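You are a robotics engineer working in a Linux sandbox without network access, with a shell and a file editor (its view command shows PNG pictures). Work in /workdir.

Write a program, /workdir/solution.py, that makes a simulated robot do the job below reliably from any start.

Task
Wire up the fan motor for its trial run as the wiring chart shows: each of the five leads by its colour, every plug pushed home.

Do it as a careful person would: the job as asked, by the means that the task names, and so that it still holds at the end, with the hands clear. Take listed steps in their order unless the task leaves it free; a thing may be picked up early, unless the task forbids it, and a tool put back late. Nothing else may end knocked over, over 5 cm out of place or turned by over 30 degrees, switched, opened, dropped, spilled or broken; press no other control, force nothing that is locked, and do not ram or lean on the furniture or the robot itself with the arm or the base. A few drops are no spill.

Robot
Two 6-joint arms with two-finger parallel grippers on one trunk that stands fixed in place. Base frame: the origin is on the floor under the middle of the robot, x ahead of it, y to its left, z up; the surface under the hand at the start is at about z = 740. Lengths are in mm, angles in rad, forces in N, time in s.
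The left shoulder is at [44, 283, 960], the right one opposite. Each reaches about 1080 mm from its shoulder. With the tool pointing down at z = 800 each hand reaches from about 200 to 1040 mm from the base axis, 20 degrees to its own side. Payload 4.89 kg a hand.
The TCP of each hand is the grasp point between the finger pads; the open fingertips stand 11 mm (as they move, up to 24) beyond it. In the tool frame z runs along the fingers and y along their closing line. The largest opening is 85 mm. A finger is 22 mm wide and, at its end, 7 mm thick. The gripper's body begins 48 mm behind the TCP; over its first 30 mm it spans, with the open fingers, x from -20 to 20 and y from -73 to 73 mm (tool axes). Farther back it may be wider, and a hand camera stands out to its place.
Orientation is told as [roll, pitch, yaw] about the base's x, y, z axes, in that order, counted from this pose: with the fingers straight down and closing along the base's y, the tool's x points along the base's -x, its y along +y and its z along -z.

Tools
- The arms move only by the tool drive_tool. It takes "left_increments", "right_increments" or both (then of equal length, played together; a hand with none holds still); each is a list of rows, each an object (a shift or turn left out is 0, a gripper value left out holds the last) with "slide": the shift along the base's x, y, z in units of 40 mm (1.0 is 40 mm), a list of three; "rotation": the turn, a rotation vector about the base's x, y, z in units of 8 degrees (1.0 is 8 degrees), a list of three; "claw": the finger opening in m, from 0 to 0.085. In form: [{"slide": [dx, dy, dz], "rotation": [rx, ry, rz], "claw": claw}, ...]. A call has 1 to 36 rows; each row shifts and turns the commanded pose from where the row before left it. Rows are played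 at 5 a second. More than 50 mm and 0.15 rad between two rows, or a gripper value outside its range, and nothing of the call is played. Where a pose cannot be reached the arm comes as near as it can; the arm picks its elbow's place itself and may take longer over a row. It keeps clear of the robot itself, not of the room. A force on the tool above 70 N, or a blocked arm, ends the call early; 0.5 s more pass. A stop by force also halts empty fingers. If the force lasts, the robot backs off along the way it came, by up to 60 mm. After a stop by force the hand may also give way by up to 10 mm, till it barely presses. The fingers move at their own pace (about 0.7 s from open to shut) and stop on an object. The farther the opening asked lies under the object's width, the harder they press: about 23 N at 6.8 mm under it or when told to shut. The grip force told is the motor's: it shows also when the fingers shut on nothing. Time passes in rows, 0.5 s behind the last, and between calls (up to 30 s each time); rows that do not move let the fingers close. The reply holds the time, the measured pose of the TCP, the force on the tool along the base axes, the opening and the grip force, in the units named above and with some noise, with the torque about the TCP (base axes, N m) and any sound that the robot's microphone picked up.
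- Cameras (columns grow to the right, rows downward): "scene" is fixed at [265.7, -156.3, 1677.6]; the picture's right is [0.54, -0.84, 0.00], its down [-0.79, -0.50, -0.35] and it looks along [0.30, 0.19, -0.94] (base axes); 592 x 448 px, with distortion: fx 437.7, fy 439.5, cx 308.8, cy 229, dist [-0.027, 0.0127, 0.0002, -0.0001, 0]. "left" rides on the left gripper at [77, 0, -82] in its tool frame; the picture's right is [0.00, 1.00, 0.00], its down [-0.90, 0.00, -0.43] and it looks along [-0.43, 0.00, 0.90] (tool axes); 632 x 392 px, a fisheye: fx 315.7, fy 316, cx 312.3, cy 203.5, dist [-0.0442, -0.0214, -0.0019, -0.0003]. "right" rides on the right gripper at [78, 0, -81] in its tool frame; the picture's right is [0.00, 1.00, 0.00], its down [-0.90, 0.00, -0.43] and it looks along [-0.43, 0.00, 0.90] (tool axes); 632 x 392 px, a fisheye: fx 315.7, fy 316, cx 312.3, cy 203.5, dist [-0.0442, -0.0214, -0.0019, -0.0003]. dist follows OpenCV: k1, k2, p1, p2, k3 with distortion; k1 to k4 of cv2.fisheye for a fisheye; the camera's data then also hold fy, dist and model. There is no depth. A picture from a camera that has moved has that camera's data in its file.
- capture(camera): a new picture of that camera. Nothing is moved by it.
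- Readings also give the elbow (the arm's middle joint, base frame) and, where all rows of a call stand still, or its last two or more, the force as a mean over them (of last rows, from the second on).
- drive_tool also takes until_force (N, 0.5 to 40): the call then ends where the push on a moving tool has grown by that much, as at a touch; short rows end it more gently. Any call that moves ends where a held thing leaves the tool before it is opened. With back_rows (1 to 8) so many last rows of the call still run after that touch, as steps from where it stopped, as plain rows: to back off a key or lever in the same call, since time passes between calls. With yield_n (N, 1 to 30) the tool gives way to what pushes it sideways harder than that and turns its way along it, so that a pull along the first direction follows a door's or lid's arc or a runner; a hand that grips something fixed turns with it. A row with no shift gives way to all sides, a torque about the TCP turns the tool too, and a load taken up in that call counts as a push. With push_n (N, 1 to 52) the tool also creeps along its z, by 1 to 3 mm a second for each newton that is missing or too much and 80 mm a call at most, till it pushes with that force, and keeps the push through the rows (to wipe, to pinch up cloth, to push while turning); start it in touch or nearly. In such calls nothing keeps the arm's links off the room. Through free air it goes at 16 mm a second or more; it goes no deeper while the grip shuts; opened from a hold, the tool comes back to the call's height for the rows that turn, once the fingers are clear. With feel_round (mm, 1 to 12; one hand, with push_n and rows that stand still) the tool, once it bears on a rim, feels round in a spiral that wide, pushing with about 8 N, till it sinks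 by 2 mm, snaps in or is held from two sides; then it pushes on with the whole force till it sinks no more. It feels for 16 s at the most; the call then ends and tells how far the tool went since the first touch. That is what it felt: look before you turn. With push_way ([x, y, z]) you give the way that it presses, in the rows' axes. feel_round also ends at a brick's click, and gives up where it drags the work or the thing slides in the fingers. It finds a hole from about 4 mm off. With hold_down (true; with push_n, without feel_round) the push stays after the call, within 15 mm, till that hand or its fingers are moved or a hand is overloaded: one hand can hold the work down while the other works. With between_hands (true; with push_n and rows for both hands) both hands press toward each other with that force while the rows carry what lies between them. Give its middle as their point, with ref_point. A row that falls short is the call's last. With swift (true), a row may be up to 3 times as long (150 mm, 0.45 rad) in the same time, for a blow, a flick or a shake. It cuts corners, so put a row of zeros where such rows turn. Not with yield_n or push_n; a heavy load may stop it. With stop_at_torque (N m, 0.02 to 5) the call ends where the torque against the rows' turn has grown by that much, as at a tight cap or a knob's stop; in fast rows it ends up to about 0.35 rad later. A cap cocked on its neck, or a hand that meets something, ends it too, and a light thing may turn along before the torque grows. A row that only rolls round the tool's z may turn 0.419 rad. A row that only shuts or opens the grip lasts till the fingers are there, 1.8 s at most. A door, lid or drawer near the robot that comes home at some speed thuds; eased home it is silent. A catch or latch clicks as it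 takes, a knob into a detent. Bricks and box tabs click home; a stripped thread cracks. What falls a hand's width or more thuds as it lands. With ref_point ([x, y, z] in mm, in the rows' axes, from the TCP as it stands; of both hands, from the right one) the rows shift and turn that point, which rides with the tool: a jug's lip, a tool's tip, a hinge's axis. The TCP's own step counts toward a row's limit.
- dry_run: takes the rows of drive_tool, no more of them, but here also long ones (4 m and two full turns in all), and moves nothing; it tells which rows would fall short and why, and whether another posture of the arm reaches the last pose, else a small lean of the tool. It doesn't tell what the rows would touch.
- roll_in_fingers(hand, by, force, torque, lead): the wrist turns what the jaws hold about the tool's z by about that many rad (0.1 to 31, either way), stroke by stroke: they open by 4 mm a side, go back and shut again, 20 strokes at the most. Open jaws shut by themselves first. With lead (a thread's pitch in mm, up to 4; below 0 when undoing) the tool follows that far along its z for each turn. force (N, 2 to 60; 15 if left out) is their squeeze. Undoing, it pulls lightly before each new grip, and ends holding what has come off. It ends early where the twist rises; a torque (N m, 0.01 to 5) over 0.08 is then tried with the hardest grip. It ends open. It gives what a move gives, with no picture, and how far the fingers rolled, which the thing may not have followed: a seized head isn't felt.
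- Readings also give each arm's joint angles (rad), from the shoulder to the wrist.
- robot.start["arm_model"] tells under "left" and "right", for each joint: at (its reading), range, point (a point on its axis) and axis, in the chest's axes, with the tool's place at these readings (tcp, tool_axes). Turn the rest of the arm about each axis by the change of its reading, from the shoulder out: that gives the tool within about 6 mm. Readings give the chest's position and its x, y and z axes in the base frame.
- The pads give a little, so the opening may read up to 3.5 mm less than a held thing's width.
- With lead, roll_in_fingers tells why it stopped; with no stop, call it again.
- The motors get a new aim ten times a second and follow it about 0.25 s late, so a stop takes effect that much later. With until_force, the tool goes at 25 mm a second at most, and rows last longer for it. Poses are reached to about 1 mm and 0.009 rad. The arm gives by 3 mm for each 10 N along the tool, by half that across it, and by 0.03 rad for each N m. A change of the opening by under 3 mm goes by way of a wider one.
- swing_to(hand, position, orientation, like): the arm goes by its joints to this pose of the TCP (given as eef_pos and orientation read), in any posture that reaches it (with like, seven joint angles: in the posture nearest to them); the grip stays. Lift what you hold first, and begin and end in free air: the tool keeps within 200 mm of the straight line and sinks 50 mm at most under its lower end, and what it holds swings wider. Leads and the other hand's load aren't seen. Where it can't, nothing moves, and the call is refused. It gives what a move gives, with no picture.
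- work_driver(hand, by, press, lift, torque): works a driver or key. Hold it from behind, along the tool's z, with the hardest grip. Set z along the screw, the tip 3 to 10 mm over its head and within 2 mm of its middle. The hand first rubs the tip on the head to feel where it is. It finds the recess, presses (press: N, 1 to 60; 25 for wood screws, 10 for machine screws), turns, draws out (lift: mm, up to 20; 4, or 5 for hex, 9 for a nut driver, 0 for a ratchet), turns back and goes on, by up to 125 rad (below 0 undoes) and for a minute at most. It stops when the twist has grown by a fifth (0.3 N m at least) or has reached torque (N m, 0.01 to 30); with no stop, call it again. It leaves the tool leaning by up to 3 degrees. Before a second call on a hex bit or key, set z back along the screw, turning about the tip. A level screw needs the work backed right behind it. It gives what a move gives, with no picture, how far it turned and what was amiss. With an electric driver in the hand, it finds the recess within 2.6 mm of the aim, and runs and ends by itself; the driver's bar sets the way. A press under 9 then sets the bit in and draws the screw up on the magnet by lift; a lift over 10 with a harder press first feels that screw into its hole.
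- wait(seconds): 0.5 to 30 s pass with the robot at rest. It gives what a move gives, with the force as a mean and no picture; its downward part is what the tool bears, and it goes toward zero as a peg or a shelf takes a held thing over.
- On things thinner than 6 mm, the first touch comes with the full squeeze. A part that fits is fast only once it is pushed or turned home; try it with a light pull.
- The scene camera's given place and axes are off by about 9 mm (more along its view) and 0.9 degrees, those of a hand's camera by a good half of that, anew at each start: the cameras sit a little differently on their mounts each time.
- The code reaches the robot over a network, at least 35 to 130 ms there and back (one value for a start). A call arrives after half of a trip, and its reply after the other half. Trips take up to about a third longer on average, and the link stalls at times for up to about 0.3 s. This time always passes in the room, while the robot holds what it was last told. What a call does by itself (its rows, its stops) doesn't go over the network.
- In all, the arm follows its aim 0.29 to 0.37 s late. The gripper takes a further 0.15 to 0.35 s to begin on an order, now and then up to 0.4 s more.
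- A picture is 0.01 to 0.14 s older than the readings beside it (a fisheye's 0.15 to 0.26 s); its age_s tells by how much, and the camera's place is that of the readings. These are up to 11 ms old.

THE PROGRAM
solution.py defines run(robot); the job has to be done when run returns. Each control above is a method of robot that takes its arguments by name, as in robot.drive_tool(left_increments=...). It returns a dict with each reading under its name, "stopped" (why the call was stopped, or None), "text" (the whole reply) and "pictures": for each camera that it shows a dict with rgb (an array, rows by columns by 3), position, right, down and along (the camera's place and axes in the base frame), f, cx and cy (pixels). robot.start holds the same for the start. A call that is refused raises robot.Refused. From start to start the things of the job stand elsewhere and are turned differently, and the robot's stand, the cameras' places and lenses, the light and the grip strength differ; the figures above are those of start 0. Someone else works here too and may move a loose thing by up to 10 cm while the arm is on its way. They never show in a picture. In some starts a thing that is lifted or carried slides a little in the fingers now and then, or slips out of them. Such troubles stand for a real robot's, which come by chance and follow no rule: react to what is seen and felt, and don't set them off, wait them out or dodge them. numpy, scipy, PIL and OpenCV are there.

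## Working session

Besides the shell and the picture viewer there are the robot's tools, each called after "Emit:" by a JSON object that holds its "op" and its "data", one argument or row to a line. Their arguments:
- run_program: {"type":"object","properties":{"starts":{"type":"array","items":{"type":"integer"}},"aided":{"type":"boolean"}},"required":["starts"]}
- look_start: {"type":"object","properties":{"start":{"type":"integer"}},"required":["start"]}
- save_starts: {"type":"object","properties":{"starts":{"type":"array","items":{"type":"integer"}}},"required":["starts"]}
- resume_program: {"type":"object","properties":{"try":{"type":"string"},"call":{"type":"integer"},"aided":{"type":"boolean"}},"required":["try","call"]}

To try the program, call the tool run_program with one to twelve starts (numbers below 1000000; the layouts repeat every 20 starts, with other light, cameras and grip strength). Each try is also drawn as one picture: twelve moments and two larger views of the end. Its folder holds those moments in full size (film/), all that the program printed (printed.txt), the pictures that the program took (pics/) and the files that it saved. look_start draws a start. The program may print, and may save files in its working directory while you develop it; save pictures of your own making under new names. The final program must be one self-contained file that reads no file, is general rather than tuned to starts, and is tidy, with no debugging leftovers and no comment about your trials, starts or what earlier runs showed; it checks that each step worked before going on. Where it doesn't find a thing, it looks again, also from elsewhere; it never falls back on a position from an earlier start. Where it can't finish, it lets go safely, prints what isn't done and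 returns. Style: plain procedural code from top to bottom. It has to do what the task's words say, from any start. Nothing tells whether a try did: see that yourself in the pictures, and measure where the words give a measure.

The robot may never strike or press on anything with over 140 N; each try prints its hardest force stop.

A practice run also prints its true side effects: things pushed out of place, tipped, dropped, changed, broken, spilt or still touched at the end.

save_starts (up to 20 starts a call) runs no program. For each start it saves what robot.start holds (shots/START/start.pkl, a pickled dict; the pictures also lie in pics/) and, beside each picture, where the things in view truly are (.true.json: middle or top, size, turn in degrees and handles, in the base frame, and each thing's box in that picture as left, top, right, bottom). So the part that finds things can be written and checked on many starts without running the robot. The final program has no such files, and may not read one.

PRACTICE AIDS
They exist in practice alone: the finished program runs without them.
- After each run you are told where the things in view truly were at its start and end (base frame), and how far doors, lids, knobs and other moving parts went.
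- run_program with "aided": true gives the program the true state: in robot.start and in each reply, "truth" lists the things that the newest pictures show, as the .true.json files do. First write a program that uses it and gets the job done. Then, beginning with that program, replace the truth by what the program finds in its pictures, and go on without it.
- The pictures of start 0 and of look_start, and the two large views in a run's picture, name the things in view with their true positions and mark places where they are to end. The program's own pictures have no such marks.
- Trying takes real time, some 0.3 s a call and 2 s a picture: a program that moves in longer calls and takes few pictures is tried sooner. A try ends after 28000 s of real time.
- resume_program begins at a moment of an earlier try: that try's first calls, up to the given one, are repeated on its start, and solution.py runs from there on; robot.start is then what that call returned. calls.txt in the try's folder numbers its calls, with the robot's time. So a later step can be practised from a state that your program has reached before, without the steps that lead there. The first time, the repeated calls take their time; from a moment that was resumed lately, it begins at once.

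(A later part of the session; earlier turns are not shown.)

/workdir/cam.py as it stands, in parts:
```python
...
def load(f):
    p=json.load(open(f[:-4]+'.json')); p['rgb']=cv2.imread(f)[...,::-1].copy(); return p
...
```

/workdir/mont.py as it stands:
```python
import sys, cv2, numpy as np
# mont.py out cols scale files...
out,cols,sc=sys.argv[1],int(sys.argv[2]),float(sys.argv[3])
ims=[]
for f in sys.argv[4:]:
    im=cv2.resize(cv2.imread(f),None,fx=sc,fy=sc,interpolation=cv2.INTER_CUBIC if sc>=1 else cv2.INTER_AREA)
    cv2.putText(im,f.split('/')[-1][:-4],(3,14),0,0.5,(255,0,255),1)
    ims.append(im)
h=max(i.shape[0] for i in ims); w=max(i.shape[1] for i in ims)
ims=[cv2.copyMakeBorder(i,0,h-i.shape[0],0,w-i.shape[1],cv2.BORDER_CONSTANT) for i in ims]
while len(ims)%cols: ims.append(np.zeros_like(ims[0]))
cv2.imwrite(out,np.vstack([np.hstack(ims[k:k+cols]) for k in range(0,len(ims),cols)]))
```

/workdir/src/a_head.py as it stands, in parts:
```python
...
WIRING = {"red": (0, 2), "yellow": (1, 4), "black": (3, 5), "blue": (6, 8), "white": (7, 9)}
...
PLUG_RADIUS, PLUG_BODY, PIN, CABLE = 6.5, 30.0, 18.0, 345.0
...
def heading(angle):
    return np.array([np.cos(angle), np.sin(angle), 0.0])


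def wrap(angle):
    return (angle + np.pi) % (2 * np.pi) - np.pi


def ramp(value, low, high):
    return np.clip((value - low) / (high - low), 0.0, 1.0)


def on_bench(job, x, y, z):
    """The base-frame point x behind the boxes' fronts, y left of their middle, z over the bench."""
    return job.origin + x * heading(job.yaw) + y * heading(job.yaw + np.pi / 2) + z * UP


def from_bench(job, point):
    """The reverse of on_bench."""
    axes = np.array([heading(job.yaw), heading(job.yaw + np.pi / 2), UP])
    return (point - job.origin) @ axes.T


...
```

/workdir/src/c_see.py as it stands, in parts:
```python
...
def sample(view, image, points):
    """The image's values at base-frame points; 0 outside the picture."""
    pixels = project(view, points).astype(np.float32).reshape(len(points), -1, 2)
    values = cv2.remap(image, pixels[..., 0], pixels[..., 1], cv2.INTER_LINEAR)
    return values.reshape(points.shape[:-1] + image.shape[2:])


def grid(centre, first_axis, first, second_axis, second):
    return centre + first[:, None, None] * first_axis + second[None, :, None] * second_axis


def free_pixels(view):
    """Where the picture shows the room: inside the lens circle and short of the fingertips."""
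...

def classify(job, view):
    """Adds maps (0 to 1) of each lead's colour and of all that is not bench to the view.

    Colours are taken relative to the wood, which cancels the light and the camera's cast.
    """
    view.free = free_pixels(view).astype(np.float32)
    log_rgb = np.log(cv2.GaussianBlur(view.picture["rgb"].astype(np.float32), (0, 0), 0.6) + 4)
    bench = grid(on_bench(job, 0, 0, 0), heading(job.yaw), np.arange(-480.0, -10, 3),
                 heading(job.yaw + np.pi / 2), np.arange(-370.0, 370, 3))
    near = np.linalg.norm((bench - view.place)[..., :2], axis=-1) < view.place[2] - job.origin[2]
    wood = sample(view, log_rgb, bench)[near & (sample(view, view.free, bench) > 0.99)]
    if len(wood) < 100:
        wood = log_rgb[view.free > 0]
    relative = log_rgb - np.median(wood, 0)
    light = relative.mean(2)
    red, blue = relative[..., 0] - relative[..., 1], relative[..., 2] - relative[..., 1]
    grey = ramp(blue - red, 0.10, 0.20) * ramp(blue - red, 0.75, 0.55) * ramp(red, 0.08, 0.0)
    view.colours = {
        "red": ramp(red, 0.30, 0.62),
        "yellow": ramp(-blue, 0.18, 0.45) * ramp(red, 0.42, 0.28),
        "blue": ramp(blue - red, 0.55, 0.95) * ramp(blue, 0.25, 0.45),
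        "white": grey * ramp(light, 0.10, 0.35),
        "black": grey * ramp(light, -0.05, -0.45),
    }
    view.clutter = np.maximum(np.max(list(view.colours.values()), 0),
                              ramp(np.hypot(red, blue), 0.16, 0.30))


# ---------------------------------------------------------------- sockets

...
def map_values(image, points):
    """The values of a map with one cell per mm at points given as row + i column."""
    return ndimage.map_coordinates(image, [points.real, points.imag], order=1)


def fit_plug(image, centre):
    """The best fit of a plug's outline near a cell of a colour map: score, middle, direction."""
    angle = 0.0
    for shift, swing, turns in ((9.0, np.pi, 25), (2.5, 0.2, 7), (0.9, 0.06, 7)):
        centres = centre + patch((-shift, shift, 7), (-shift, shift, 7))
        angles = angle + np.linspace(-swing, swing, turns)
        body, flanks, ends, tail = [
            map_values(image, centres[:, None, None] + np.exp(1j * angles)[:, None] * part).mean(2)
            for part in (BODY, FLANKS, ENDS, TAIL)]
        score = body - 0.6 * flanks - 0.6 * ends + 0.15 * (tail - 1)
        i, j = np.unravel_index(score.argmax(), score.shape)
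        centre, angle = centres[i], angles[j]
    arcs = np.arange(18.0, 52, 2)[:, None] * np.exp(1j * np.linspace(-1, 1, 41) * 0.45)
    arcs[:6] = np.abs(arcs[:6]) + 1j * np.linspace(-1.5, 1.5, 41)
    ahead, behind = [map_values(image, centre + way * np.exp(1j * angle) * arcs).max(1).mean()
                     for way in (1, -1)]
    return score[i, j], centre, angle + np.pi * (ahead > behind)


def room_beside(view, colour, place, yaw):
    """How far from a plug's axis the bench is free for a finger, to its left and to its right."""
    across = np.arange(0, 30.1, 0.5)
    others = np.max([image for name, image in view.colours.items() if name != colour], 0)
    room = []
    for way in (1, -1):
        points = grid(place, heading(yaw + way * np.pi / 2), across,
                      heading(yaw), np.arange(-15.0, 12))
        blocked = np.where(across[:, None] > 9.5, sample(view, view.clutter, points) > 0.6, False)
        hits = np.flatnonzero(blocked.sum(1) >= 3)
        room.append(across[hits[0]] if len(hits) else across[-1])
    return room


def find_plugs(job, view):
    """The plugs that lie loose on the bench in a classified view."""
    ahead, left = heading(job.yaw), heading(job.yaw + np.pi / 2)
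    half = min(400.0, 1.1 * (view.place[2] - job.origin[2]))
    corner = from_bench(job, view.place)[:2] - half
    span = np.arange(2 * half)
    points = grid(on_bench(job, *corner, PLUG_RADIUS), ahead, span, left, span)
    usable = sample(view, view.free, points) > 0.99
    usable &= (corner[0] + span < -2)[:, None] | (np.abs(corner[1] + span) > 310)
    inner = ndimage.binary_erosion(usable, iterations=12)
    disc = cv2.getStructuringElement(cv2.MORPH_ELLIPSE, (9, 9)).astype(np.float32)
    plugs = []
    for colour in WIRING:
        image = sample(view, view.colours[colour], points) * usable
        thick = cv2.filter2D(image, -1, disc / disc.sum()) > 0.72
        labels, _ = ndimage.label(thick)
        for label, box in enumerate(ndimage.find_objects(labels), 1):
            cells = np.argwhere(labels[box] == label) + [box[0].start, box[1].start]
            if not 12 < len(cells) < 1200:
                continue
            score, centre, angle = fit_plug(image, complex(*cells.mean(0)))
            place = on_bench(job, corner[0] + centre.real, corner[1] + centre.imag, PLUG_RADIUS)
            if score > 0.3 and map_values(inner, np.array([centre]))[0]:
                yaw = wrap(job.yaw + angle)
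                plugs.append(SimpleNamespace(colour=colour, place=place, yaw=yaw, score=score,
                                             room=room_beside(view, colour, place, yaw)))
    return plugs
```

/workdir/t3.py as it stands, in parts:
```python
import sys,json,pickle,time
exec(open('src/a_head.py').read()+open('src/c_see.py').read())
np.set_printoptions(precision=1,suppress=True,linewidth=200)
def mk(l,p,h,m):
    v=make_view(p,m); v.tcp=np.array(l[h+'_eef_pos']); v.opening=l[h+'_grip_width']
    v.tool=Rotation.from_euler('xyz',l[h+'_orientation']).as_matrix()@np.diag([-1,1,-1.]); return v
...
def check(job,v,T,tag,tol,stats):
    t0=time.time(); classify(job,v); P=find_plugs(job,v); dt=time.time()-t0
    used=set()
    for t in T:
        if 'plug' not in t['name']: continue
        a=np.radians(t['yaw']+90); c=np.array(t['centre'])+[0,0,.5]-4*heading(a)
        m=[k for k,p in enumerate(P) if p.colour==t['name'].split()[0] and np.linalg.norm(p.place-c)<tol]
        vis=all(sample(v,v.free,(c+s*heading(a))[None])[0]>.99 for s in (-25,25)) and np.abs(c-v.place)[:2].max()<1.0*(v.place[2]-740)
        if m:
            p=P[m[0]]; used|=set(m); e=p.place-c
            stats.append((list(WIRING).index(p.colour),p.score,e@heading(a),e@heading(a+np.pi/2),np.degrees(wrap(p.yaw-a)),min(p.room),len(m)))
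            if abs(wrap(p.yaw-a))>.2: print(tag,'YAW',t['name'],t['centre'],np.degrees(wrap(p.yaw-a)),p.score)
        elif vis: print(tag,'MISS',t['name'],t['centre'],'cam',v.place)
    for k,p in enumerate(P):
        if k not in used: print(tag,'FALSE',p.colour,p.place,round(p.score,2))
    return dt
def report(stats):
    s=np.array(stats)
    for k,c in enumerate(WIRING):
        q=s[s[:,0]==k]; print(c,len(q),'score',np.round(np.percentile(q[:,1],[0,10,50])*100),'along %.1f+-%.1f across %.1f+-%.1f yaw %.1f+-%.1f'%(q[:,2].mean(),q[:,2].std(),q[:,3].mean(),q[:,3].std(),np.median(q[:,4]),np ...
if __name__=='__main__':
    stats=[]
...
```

View /workdir/v/a.png

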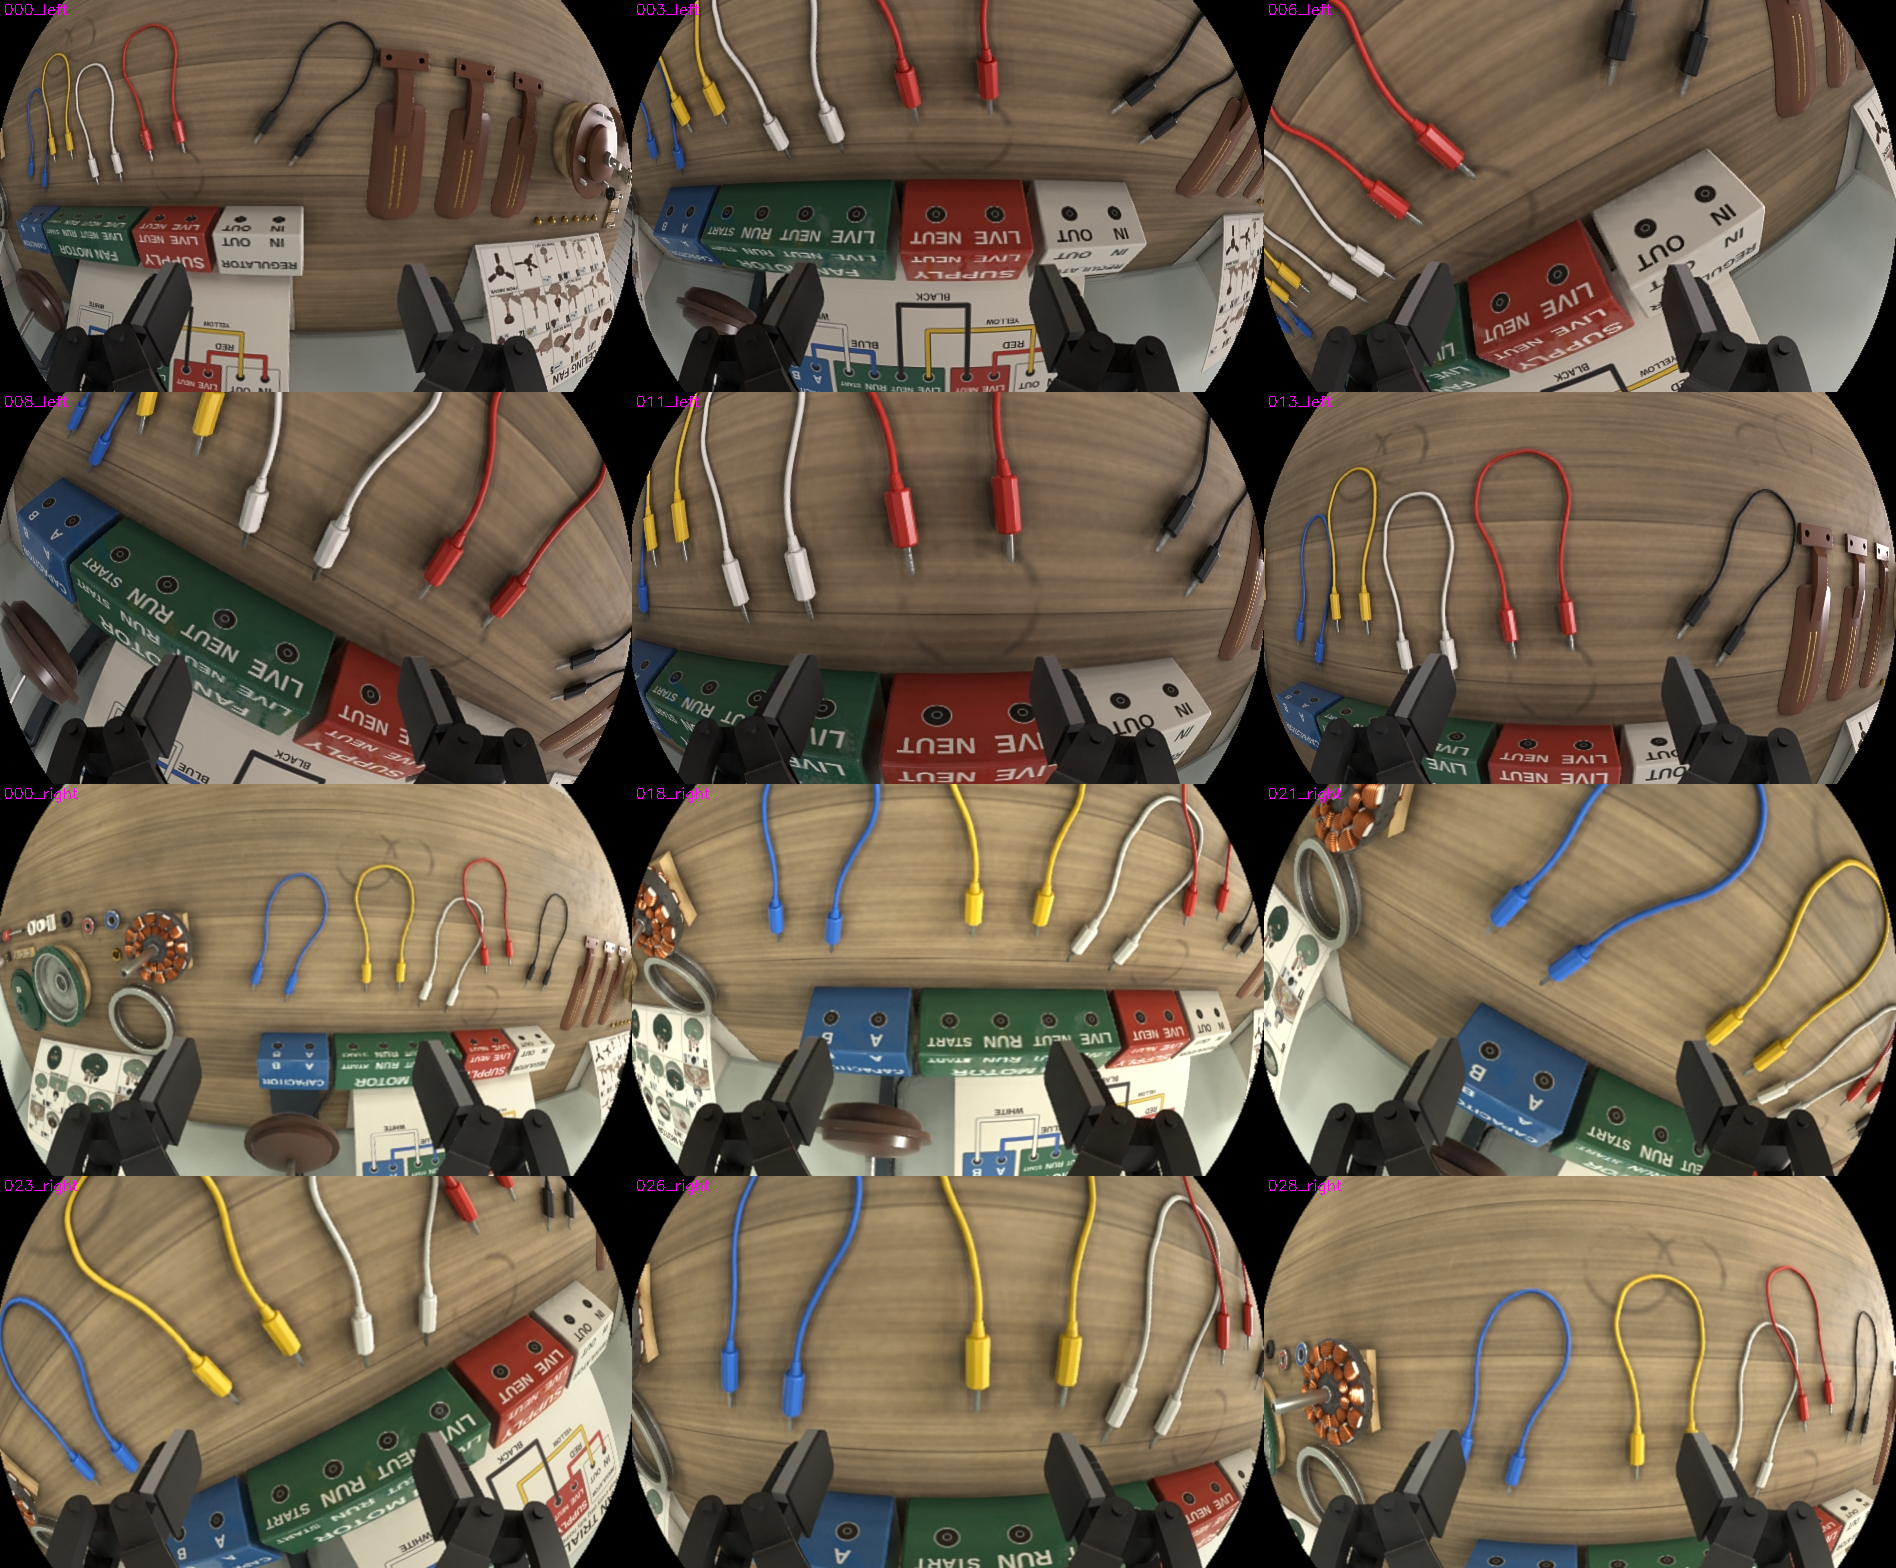

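```bash
cd /workdir && python3 mont.py v/a.png 3 1.0 runs/004_start0/pics/0{03,06,08,12,27,29,32,59,64}_left.png; python3 - <<'E'
import pickle,numpy as np
for h in ('left','right'):
  for k in range(4):
    l,c=pickle.load(open(f'runs/003_start0/{h}{k}.pkl','rb')); print(h,l[h+'_eef_pos'],l[h+'_orientation'],l[h+'_joint angles'])
s=pickle.load(open('shots/0/start.pkl','rb'))
for j in s['arm_model']['left']['joints'] if 'joints' in s['arm_model']['left'] else s['arm_model']['left'].items(): print(j)
print(s.keys())
E
```

```text
left [600.4, 89.7, 899.4] [0.0, -0.498, -0.003] [0.408, 0.393, 0.0, 1.993, 2.847, 1.761, 0.36]
left [629.2, 171.0, 860.7] [0.298, -0.25, -0.501] [0.29, 0.45, 0.0, 1.946, 2.704, 1.812, -0.211]
left [630.5, 20.0, 859.2] [-0.297, -0.252, 0.504] [0.424, 0.552, 0.0, 1.801, 2.738, 1.587, 0.887]
left [660.2, 89.3, 830.1] [0.0, 0.002, 0.0] [0.307, 0.639, 0.0, 1.553, 2.192, 1.569, 0.307]
right [600.5, -90.8, 901.3] [0.0, -0.499, -0.004] [0.408, 0.389, 0.0, 1.993, 2.845, 1.763, 0.365]
right [629.4, -169.5, 859.1] [-0.297, -0.253, 0.504] [0.29, 0.452, 0.0, 1.948, 2.71, 1.808, -0.213]
right [631.0, -20.4, 860.3] [0.295, -0.248, -0.492] [0.421, 0.55, 0.0, 1.799, 2.731, 1.58, 0.873]
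right [659.9, -89.5, 829.3] [0.005, -0.002, -0.003] [0.305, 0.639, 0.0, 1.559, 2.203, 1.566, 0.309]
('at', [0.11572, -0.05253, 0.0, 1.69943, 1.64689, 1.5708, 0.11572])
('range', [[-2.96706, 2.96706], [-1.65806, 1.95477], [0.0, 0.0], [0.03491, 2.86234], [-1.15192, 4.76475], [-2.96706, 2.96706], [-3.05433, 3.05433]])
('point', [[60.0, 420.0, 0.0], [44.1, 282.9, 0.0], [44.1, 282.9, 0.0], [37.0, 415.6, 424.4], [425.3, 370.5, 394.6], [410.6, 244.3, 394.6], [510.0, 232.8, 294.6]])
('axis', [[0.0, 0.0, -1.0], [0.1155, 0.9933, 0.0], [0.0, 0.0, 0.0], [0.1155, 0.9933, 0.0], [-0.1155, -0.9933, 0.0], [0.9933, -0.1155, 0.0], [0.0, 0.0001, 1.0]])
('slides', [False, False, False, False, False, False, False])
('tcp', [510.0, 232.8, 152.6])
('tool_axes', [[-1.0, 0.0, 0.0], [0.0, 1.0, -0.0001], [0.0, -0.0001, -1.0]])
dict_keys(['stopped', 'text', 't', 'left_eef_pos', 'left_orientation', 'left_contact_force', 'left_moment', 'left_grip_width', 'left_finger_force', 'left_joint angles', 'left_elbow', 'right_eef_pos', 'right_orientation', 'right_contact_force', 'right_moment', 'right_grip_width', 'right_finger_force', 'right_joint angles', 'right_elbow', 'chest position', 'chest axes', 'pictures', 'arm_model'])
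```

View /workdir/v/a.png

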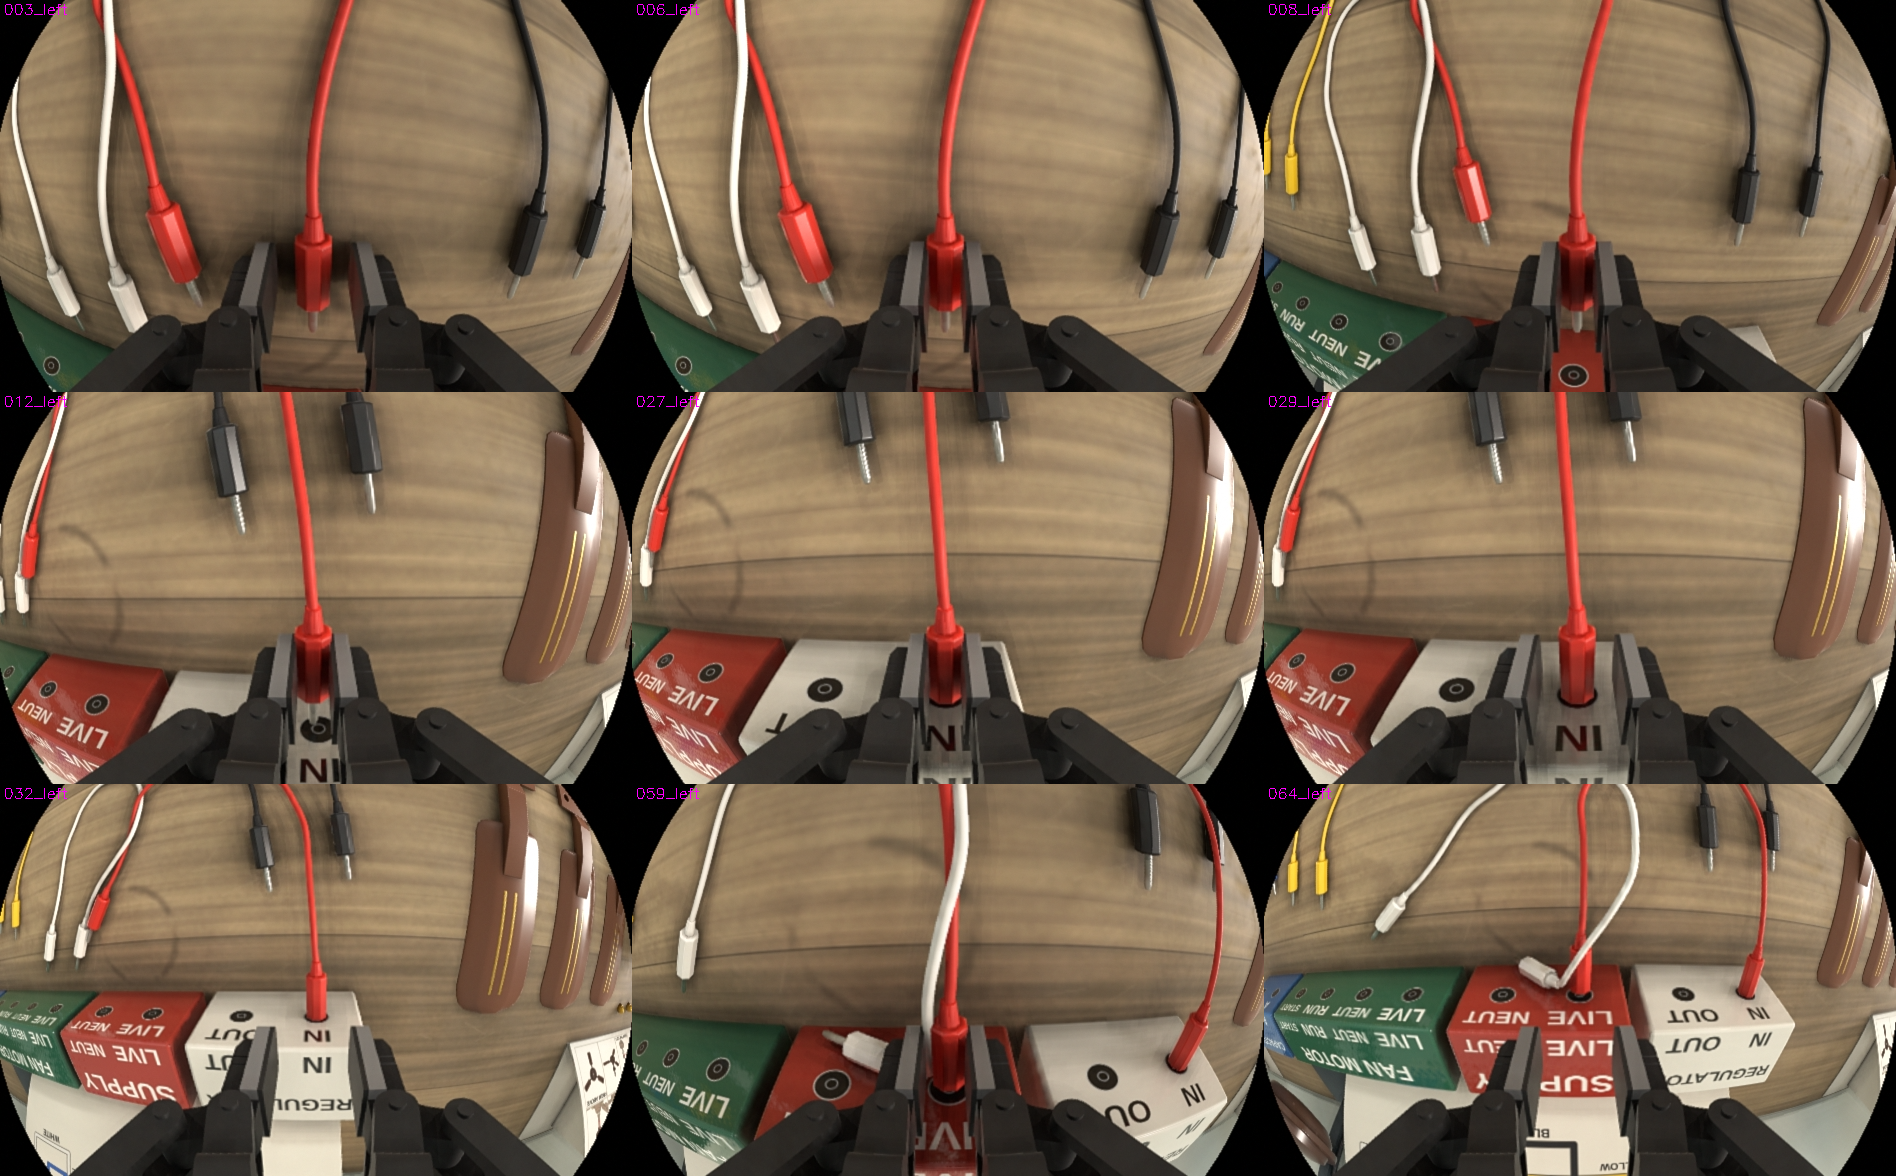

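```bash
cd /workdir && python3 - <<'E'
import re
s=open('src/c_see.py').read()
a=s.index('def classify'); b=s.index('# ---------------------------------------------------------------- sockets')
s=s[:a]+'''def classify(job, view):
    """Adds a map (0 to 1) of each lead's colour to the view.

    Colours are taken relative to the wood, which cancels the light and the camera's cast.
    """
    view.free = free_pixels(view).astype(np.float32)
    rgb = cv2.GaussianBlur(view.picture["rgb"].astype(np.float32), (0, 0), 0.6) + 4
    bench = grid(on_bench(job, 0, 0, 0), heading(job.yaw), np.arange(-480.0, -10, 3),
                 heading(job.yaw + np.pi / 2), np.arange(-370.0, 370, 3))
    near = np.linalg.norm((bench - view.place)[..., :2], axis=-1) < view.place[2] - job.origin[2]
    wood = sample(view, rgb, bench)[near & (sample(view, view.free, bench) > 0.99)]
    if len(wood) < 100:
        wood = rgb[view.free > 0]
    red, green, blue = np.moveaxis(rgb / np.median(wood, 0), -1, 0)
    warm, cool = np.log(red / green), np.log(blue / red)
    bare = ((np.abs(warm) < 0.07) & (np.abs(cool) < 0.09)) * view.free
    light = (cv2.blur(green * bare, (81, 81)) + 0.02) / (cv2.blur(bare, (81, 81)) + 0.02)
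    grey = ramp(cool, 0.06, 0.16) * ramp(cool, 0.75, 0.55) * ramp(warm, 0.08, 0.0)
    view.colours = {
        "red": ramp((red - green) / light, 0.15, 0.65) * ramp(warm, 0.2, 0.4),
        "yellow": ramp((green - blue) / light, 0.15, 0.6) * ramp(warm, 0.42, 0.28),
        "blue": ramp((blue - red) / light, 0.25, 1.0) * ramp(cool, 0.5, 0.75),
        "white": ramp(blue / light, 1.25, 1.9) * grey,
        "black": ramp(green / light, 0.9, 0.55) * grey,
    }


'''+s[b:]
a=s.index('def room_beside')
s=s[:a]+'''def room_beside(view, colour, place, yaw):
    """How far from a plug's axis the bench is free for a finger, to its left and to its right."""
    across, along = np.arange(0, 30.1, 0.5), np.arange(-18.0, 24)
    room = []
    for way in (1, -1):
        points = grid(place, heading(yaw + way * np.pi / 2), across, heading(yaw), along)
        hits = np.zeros(len(across), bool)
        for name, image in view.colours.items():
            margin = 11.0 if name == colour else 8.5 if name in ("black", "white") else 0.0
            hits |= ((sample(view, image, points) > 0.55).sum(1) >= 3) & (across >= margin)
        room.append(across[hits.argmax()] if hits.any() else across[-1])
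    return room


def find_plugs(job, view):
    """The plugs that lie loose on the bench in a classified view."""
    ahead, left = heading(job.yaw), heading(job.yaw + np.pi / 2)
    half = min(400.0, 1.1 * (view.place[2] - job.origin[2]))
    corner = from_bench(job, view.place)[:2] - half
    span = np.arange(2 * half)
    points = grid(on_bench(job, *corner, PLUG_RADIUS), ahead, span, left, span)
    usable = sample(view, view.free, points) > 0.99
    inner = ndimage.distance_transform_edt(usable) > 22
    usable &= (corner[0] + span < -2)[:, None] | (np.abs(corner[1] + span) > 310)
    disc = cv2.getStructuringElement(cv2.MORPH_ELLIPSE, (13, 13)).astype(np.float32)
    plugs = []
    for colour in WIRING:
        image = sample(view, view.colours[colour], points) * usable
        thick = cv2.GaussianBlur(cv2.filter2D(image, -1, disc / disc.sum()), (0, 0), 2)
        peaks = (thick == ndimage.maximum_filter(thick, 17)) & (thick > 0.45) & inner
        fits = [fit_plug(image, complex(*cell)) for cell in np.argwhere(peaks)[:60]]
        taken = []
        for score, centre, angle in sorted(fits, key=lambda fit: -fit[0]):
            if score < 0.3 or any(abs(centre - other) < 12 for other in taken):
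                continue
            taken.append(centre)
            place = on_bench(job, corner[0] + centre.real, corner[1] + centre.imag, PLUG_RADIUS)
            if map_values(inner, np.array([centre]))[0]:
                yaw = wrap(job.yaw + angle)
                plugs.append(SimpleNamespace(colour=colour, place=place, yaw=yaw, score=score,
                                             room=room_beside(view, colour, place, yaw)))
    return plugs
'''
s=s.replace("((9.0, np.pi, 25), (2.5, 0.2, 7), (0.9, 0.06, 7))","((7.5, np.pi, 25), (2.5, 0.2, 7), (0.9, 0.06, 7))")
open('src/c_see.py','w').write(s)
t=open('t3.py').read()
t=t.replace("print(tag,'YAW'","ODD.append((tag,'YAW'").replace("np.degrees(wrap(p.yaw-a)),p.score)\n","round(np.degrees(wrap(p.yaw-a))),round(p.score,2)))\n")
t=t.replace("print(tag,'MISS',t['name'],t['centre'],'cam',v.place)","ODD.append((tag,'MISS',t['name'],t['centre'],v.place.round()))")
t=t.replace("if k not in used: print(tag,'FALSE',p.colour,p.place,round(p.score,2))","if k not in used: FAL.append((round(p.score,2),tag,p.colour,from_bench(job,p.place).round()[:2]))")
t=t.replace("def mk(","ODD=[];FAL=[]\ndef mk(")
t=t.replace("def report(stats):\n","def report(stats):\n    print(len(ODD),'odd',*ODD[:12],sep='\\n'); FAL.sort(key=lambda f:-f[0]); I=[f for f in FAL if abs(f[3][1])<370]; print(len(FAL),len(I),'false',*I[:10],'outer',*[f for f in FAL if abs(f[3][1])>=370][:5],sep='\\n'); ODD.clear(); FAL.clear()\n")
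open('t3.py','w').write(t)
E
time python3 t3.py
```

```text
8
odd
('0left', 'MISS', 'black plug', [603.0, 288.0, 746.0], array([ 433.,  233., 1194.]))
('0left', 'MISS', 'blue plug', [585.0, -189.0, 746.0], array([ 433.,  233., 1194.]))
('4left', 'MISS', 'yellow plug', [621.0, -165.0, 746.0], array([ 564.,  250., 1160.]))
('4right', 'MISS', 'red plug', [606.0, 82.0, 746.0], array([ 587., -322., 1150.]))
('5left', 'MISS', 'blue plug', [569.0, -249.0, 746.0], array([ 455.,  176., 1197.]))
('7left', 'MISS', 'yellow plug', [602.0, -98.0, 746.0], array([ 523.,  304., 1143.]))
('12right', 'MISS', 'red plug', [634.0, 126.0, 747.0], array([ 487., -270., 1181.]))
('18right', 'MISS', 'black plug', [647.0, 269.0, 746.0], array([ 461., -158., 1199.]))
432
191
false
(np.float32(0.62), '0right', 'black', array([ -10., -166.]))
(np.float32(0.59), '17right', 'blue', array([  19., -317.]))
(np.float32(0.58), '0right', 'red', array([-9., 86.]))
(np.float32(0.52), '8left', 'white', array([ 14., 325.]))
(np.float32(0.5), '12left', 'white', array([-221., -140.]))
(np.float32(0.49), '2left', 'yellow', array([-129.,  -70.]))
(np.float32(0.49), '5left', 'blue', array([-212., -218.]))
(np.float32(0.49), '9left', 'yellow', array([-193., -198.]))
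(np.float32(0.49), '9left', 'yellow', array([-246., -132.]))
(np.float32(0.49), '12left', 'white', array([-253., -144.]))
outer
(np.float32(0.7), '3right', 'white', array([  50., -529.]))
(np.float32(0.7), '8left', 'white', array([-124.,  618.]))
(np.float32(0.7), '8right', 'white', array([ -73., -530.]))
(np.float32(0.7), '19right', 'white', array([  52., -514.]))
(np.float32(0.69), '13right', 'white', array([ -70., -583.]))
red 58 score [40. 67. 79.] along -1.9+-5.3 across -0.4+-4.7 yaw 0.5+-3.2 room [11. 30. 30.] dups 0
yellow 67 score [43. 48. 75.] along -0.1+-4.9 across -1.2+-5.0 yaw 1.1+-6.0 room [11. 11. 30.] dups 0
black 36 score [45. 51. 81.] along -0.5+-5.9 across -1.2+-3.0 yaw -0.0+-4.1 room [18. 30. 30.] dups 2
blue 42 score [67. 90. 95.] along -2.3+-4.8 across -0.3+-5.3 yaw 0.1+-1.5 room [8.  8.5 8.5] dups 0
white 72 score [59. 74. 85.] along -0.3+-5.0 across -0.6+-5.4 yaw 0.6+-3.0 room [10.  29.6 30. ] dups 0
3.0403332710266113
0 [720.1   6.4 740. ] 0.0012 {'left': array([ 0.4,  3.1,  6.4, -1. ,  0.3, -0.3]), 'right': array([ 5.4,  6.8,  0.7,  1.2, -0.5, -0.5])} 0.08 4.5
7 [719.9   6.7 739.9] 0.0 {'left': array([ 7.4, -2.1, -1.3,  0.9, -0.6,  0.2]), 'right': array([-3.2,  5.4, -0.2,  0.8,  0.2,  0.6])} 0.11 4.5
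8 [720.5  56.1 739.9] 0.0002 {'left': array([-2.3, -6.5,  5.4, -0.1, -0.7,  0.9]), 'right': array([-1.5,  4.3,  6.8,  0.1,  0.6, -0.1])} 0.1 4.6
14 [819.9  55.5 739.4] 0.0006 {'left': array([-2.1,  1.3,  3.7,  0.1, -0.7, -0.7]), 'right': array([  1.5,  -4. , -11.4,   0.3,  -1.5,  -0.7])} 0.08 3.9
17 [770.7 -43.6 739.3] 0.0006 {'left': array([ 1.6, -6.6,  5.2,  0.4,  0.1,  0. ]), 'right': array([-1.6, -2.3, -6.3,  0.1,  0.7, -0.2])} 0.11 5.0
18 [770.4  56.1 740. ] -0.0011 {'left': array([ 2. ,  0.7, -4.6,  0.1,  0. , -0.6]), 'right': array([ 2.1,  1. ,  1.1,  0.7, -0.6,  0.9])} 0.1 3.9
4
odd
('7left4', 'MISS', 'black plug', [602.0, 254.0, 746.0], array([ 554.,  138., 1033.]))
('7right3', 'MISS', 'blue plug', [665.0, -208.0, 746.0], array([587., -93., 912.]))
('8right3', 'MISS', 'yellow plug', [647.0, -120.0, 746.0], array([590., -93., 907.]))
('18right4', 'YAW', 'red plug', [604.0, 198.0, 746.0], -21, np.float32(0.46))
90
75
false
(np.float32(0.56), '8left4', 'blue', array([-215., -217.]))
(np.float32(0.54), '0left4', 'yellow', array([-197., -124.]))
(np.float32(0.53), '7left4', 'yellow', array([-184.,  -99.]))
(np.float32(0.53), '7left4', 'yellow', array([-242., -175.]))
(np.float32(0.52), '0left4', 'yellow', array([-163., -127.]))
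(np.float32(0.52), '0left4', 'blue', array([-237., -186.]))
(np.float32(0.52), '7left4', 'yellow', array([-249.,  -94.]))
(np.float32(0.52), '17right4', 'black', array([-247.,  207.]))
(np.float32(0.51), '0left3', 'black', array([-158.,  215.]))
(np.float32(0.51), '7left4', 'yellow', array([-266., -169.]))
outer
(np.float32(0.84), '7left4', 'white', array([-118.,  447.]))
(np.float32(0.53), '8right4', 'black', array([-185., -485.]))
(np.float32(0.5), '0right4', 'black', array([-216., -441.]))
(np.float32(0.46), '0right4', 'black', array([-186., -425.]))
(np.float32(0.42), '7right4', 'black', array([-187., -425.]))
red 14 score [46. 72. 94.] along 0.2+-1.2 across 0.1+-1.8 yaw 0.5+-2.5 room [11.  20.2 30. ] dups 0
yellow 13 score [51. 57. 78.] along -0.3+-0.9 across 0.6+-1.5 yaw 0.1+-5.4 room [11. 11. 30.] dups 0
black 8 score [69. 69. 78.] along -1.5+-2.2 across -0.5+-1.2 yaw 0.5+-3.3 room [ 8.5 14.8 25. ] dups 0
blue 12 score [31. 56. 83.] along -0.1+-0.7 across 0.6+-2.3 yaw -1.5+-5.6 room [8.5 8.5 8.5] dups 0
white 9 score [76. 91. 97.] along 1.0+-0.4 across 1.7+-0.9 yaw 1.0+-2.2 room [11.  26.2 30. ] dups 0
real	2m0.878s
user	1m51.915s
sys	0m11.323s
```

```bash
cd /workdir && cat > t4.py <<'E'
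import sys; sys.argv=sys.argv[:]
exec(open('t3.py').read().split("if __name__")[0])
PAL={'red':(255,0,0),'yellow':(255,255,0),'blue':(0,90,255),'white':(255,255,255),'black':(0,255,0)}
def paint(v):
    o=np.zeros(v.free.shape+(3,),np.float32)
    for c,m in v.colours.items(): o+=m[...,None]*PAL[c]
    return np.clip(o,0,255).astype(np.uint8)
if __name__=='__main__':
    ims=[]
    for i,h,k in ((7,'left',4),(7,'right',3),(8,'right',3),(0,'left',3)):
        job=SimpleNamespace(origin=np.array([720,6 if i!=8 else 56,740.]),yaw=0.)
        l,c=pickle.load(open(f'runs/003_start{i}/{h}{k}.pkl','rb')); v=mk(l,c['pictures'][h],h,np.zeros(6)); classify(job,v)
        ims.append(np.hstack([v.picture['rgb'],paint(v)]))
    cv2.imwrite('v/a.png',cv2.resize(np.vstack(ims)[...,::-1],None,fx=1.25,fy=1.25))
E
python3 t4.py
```

```text
(no output)
```

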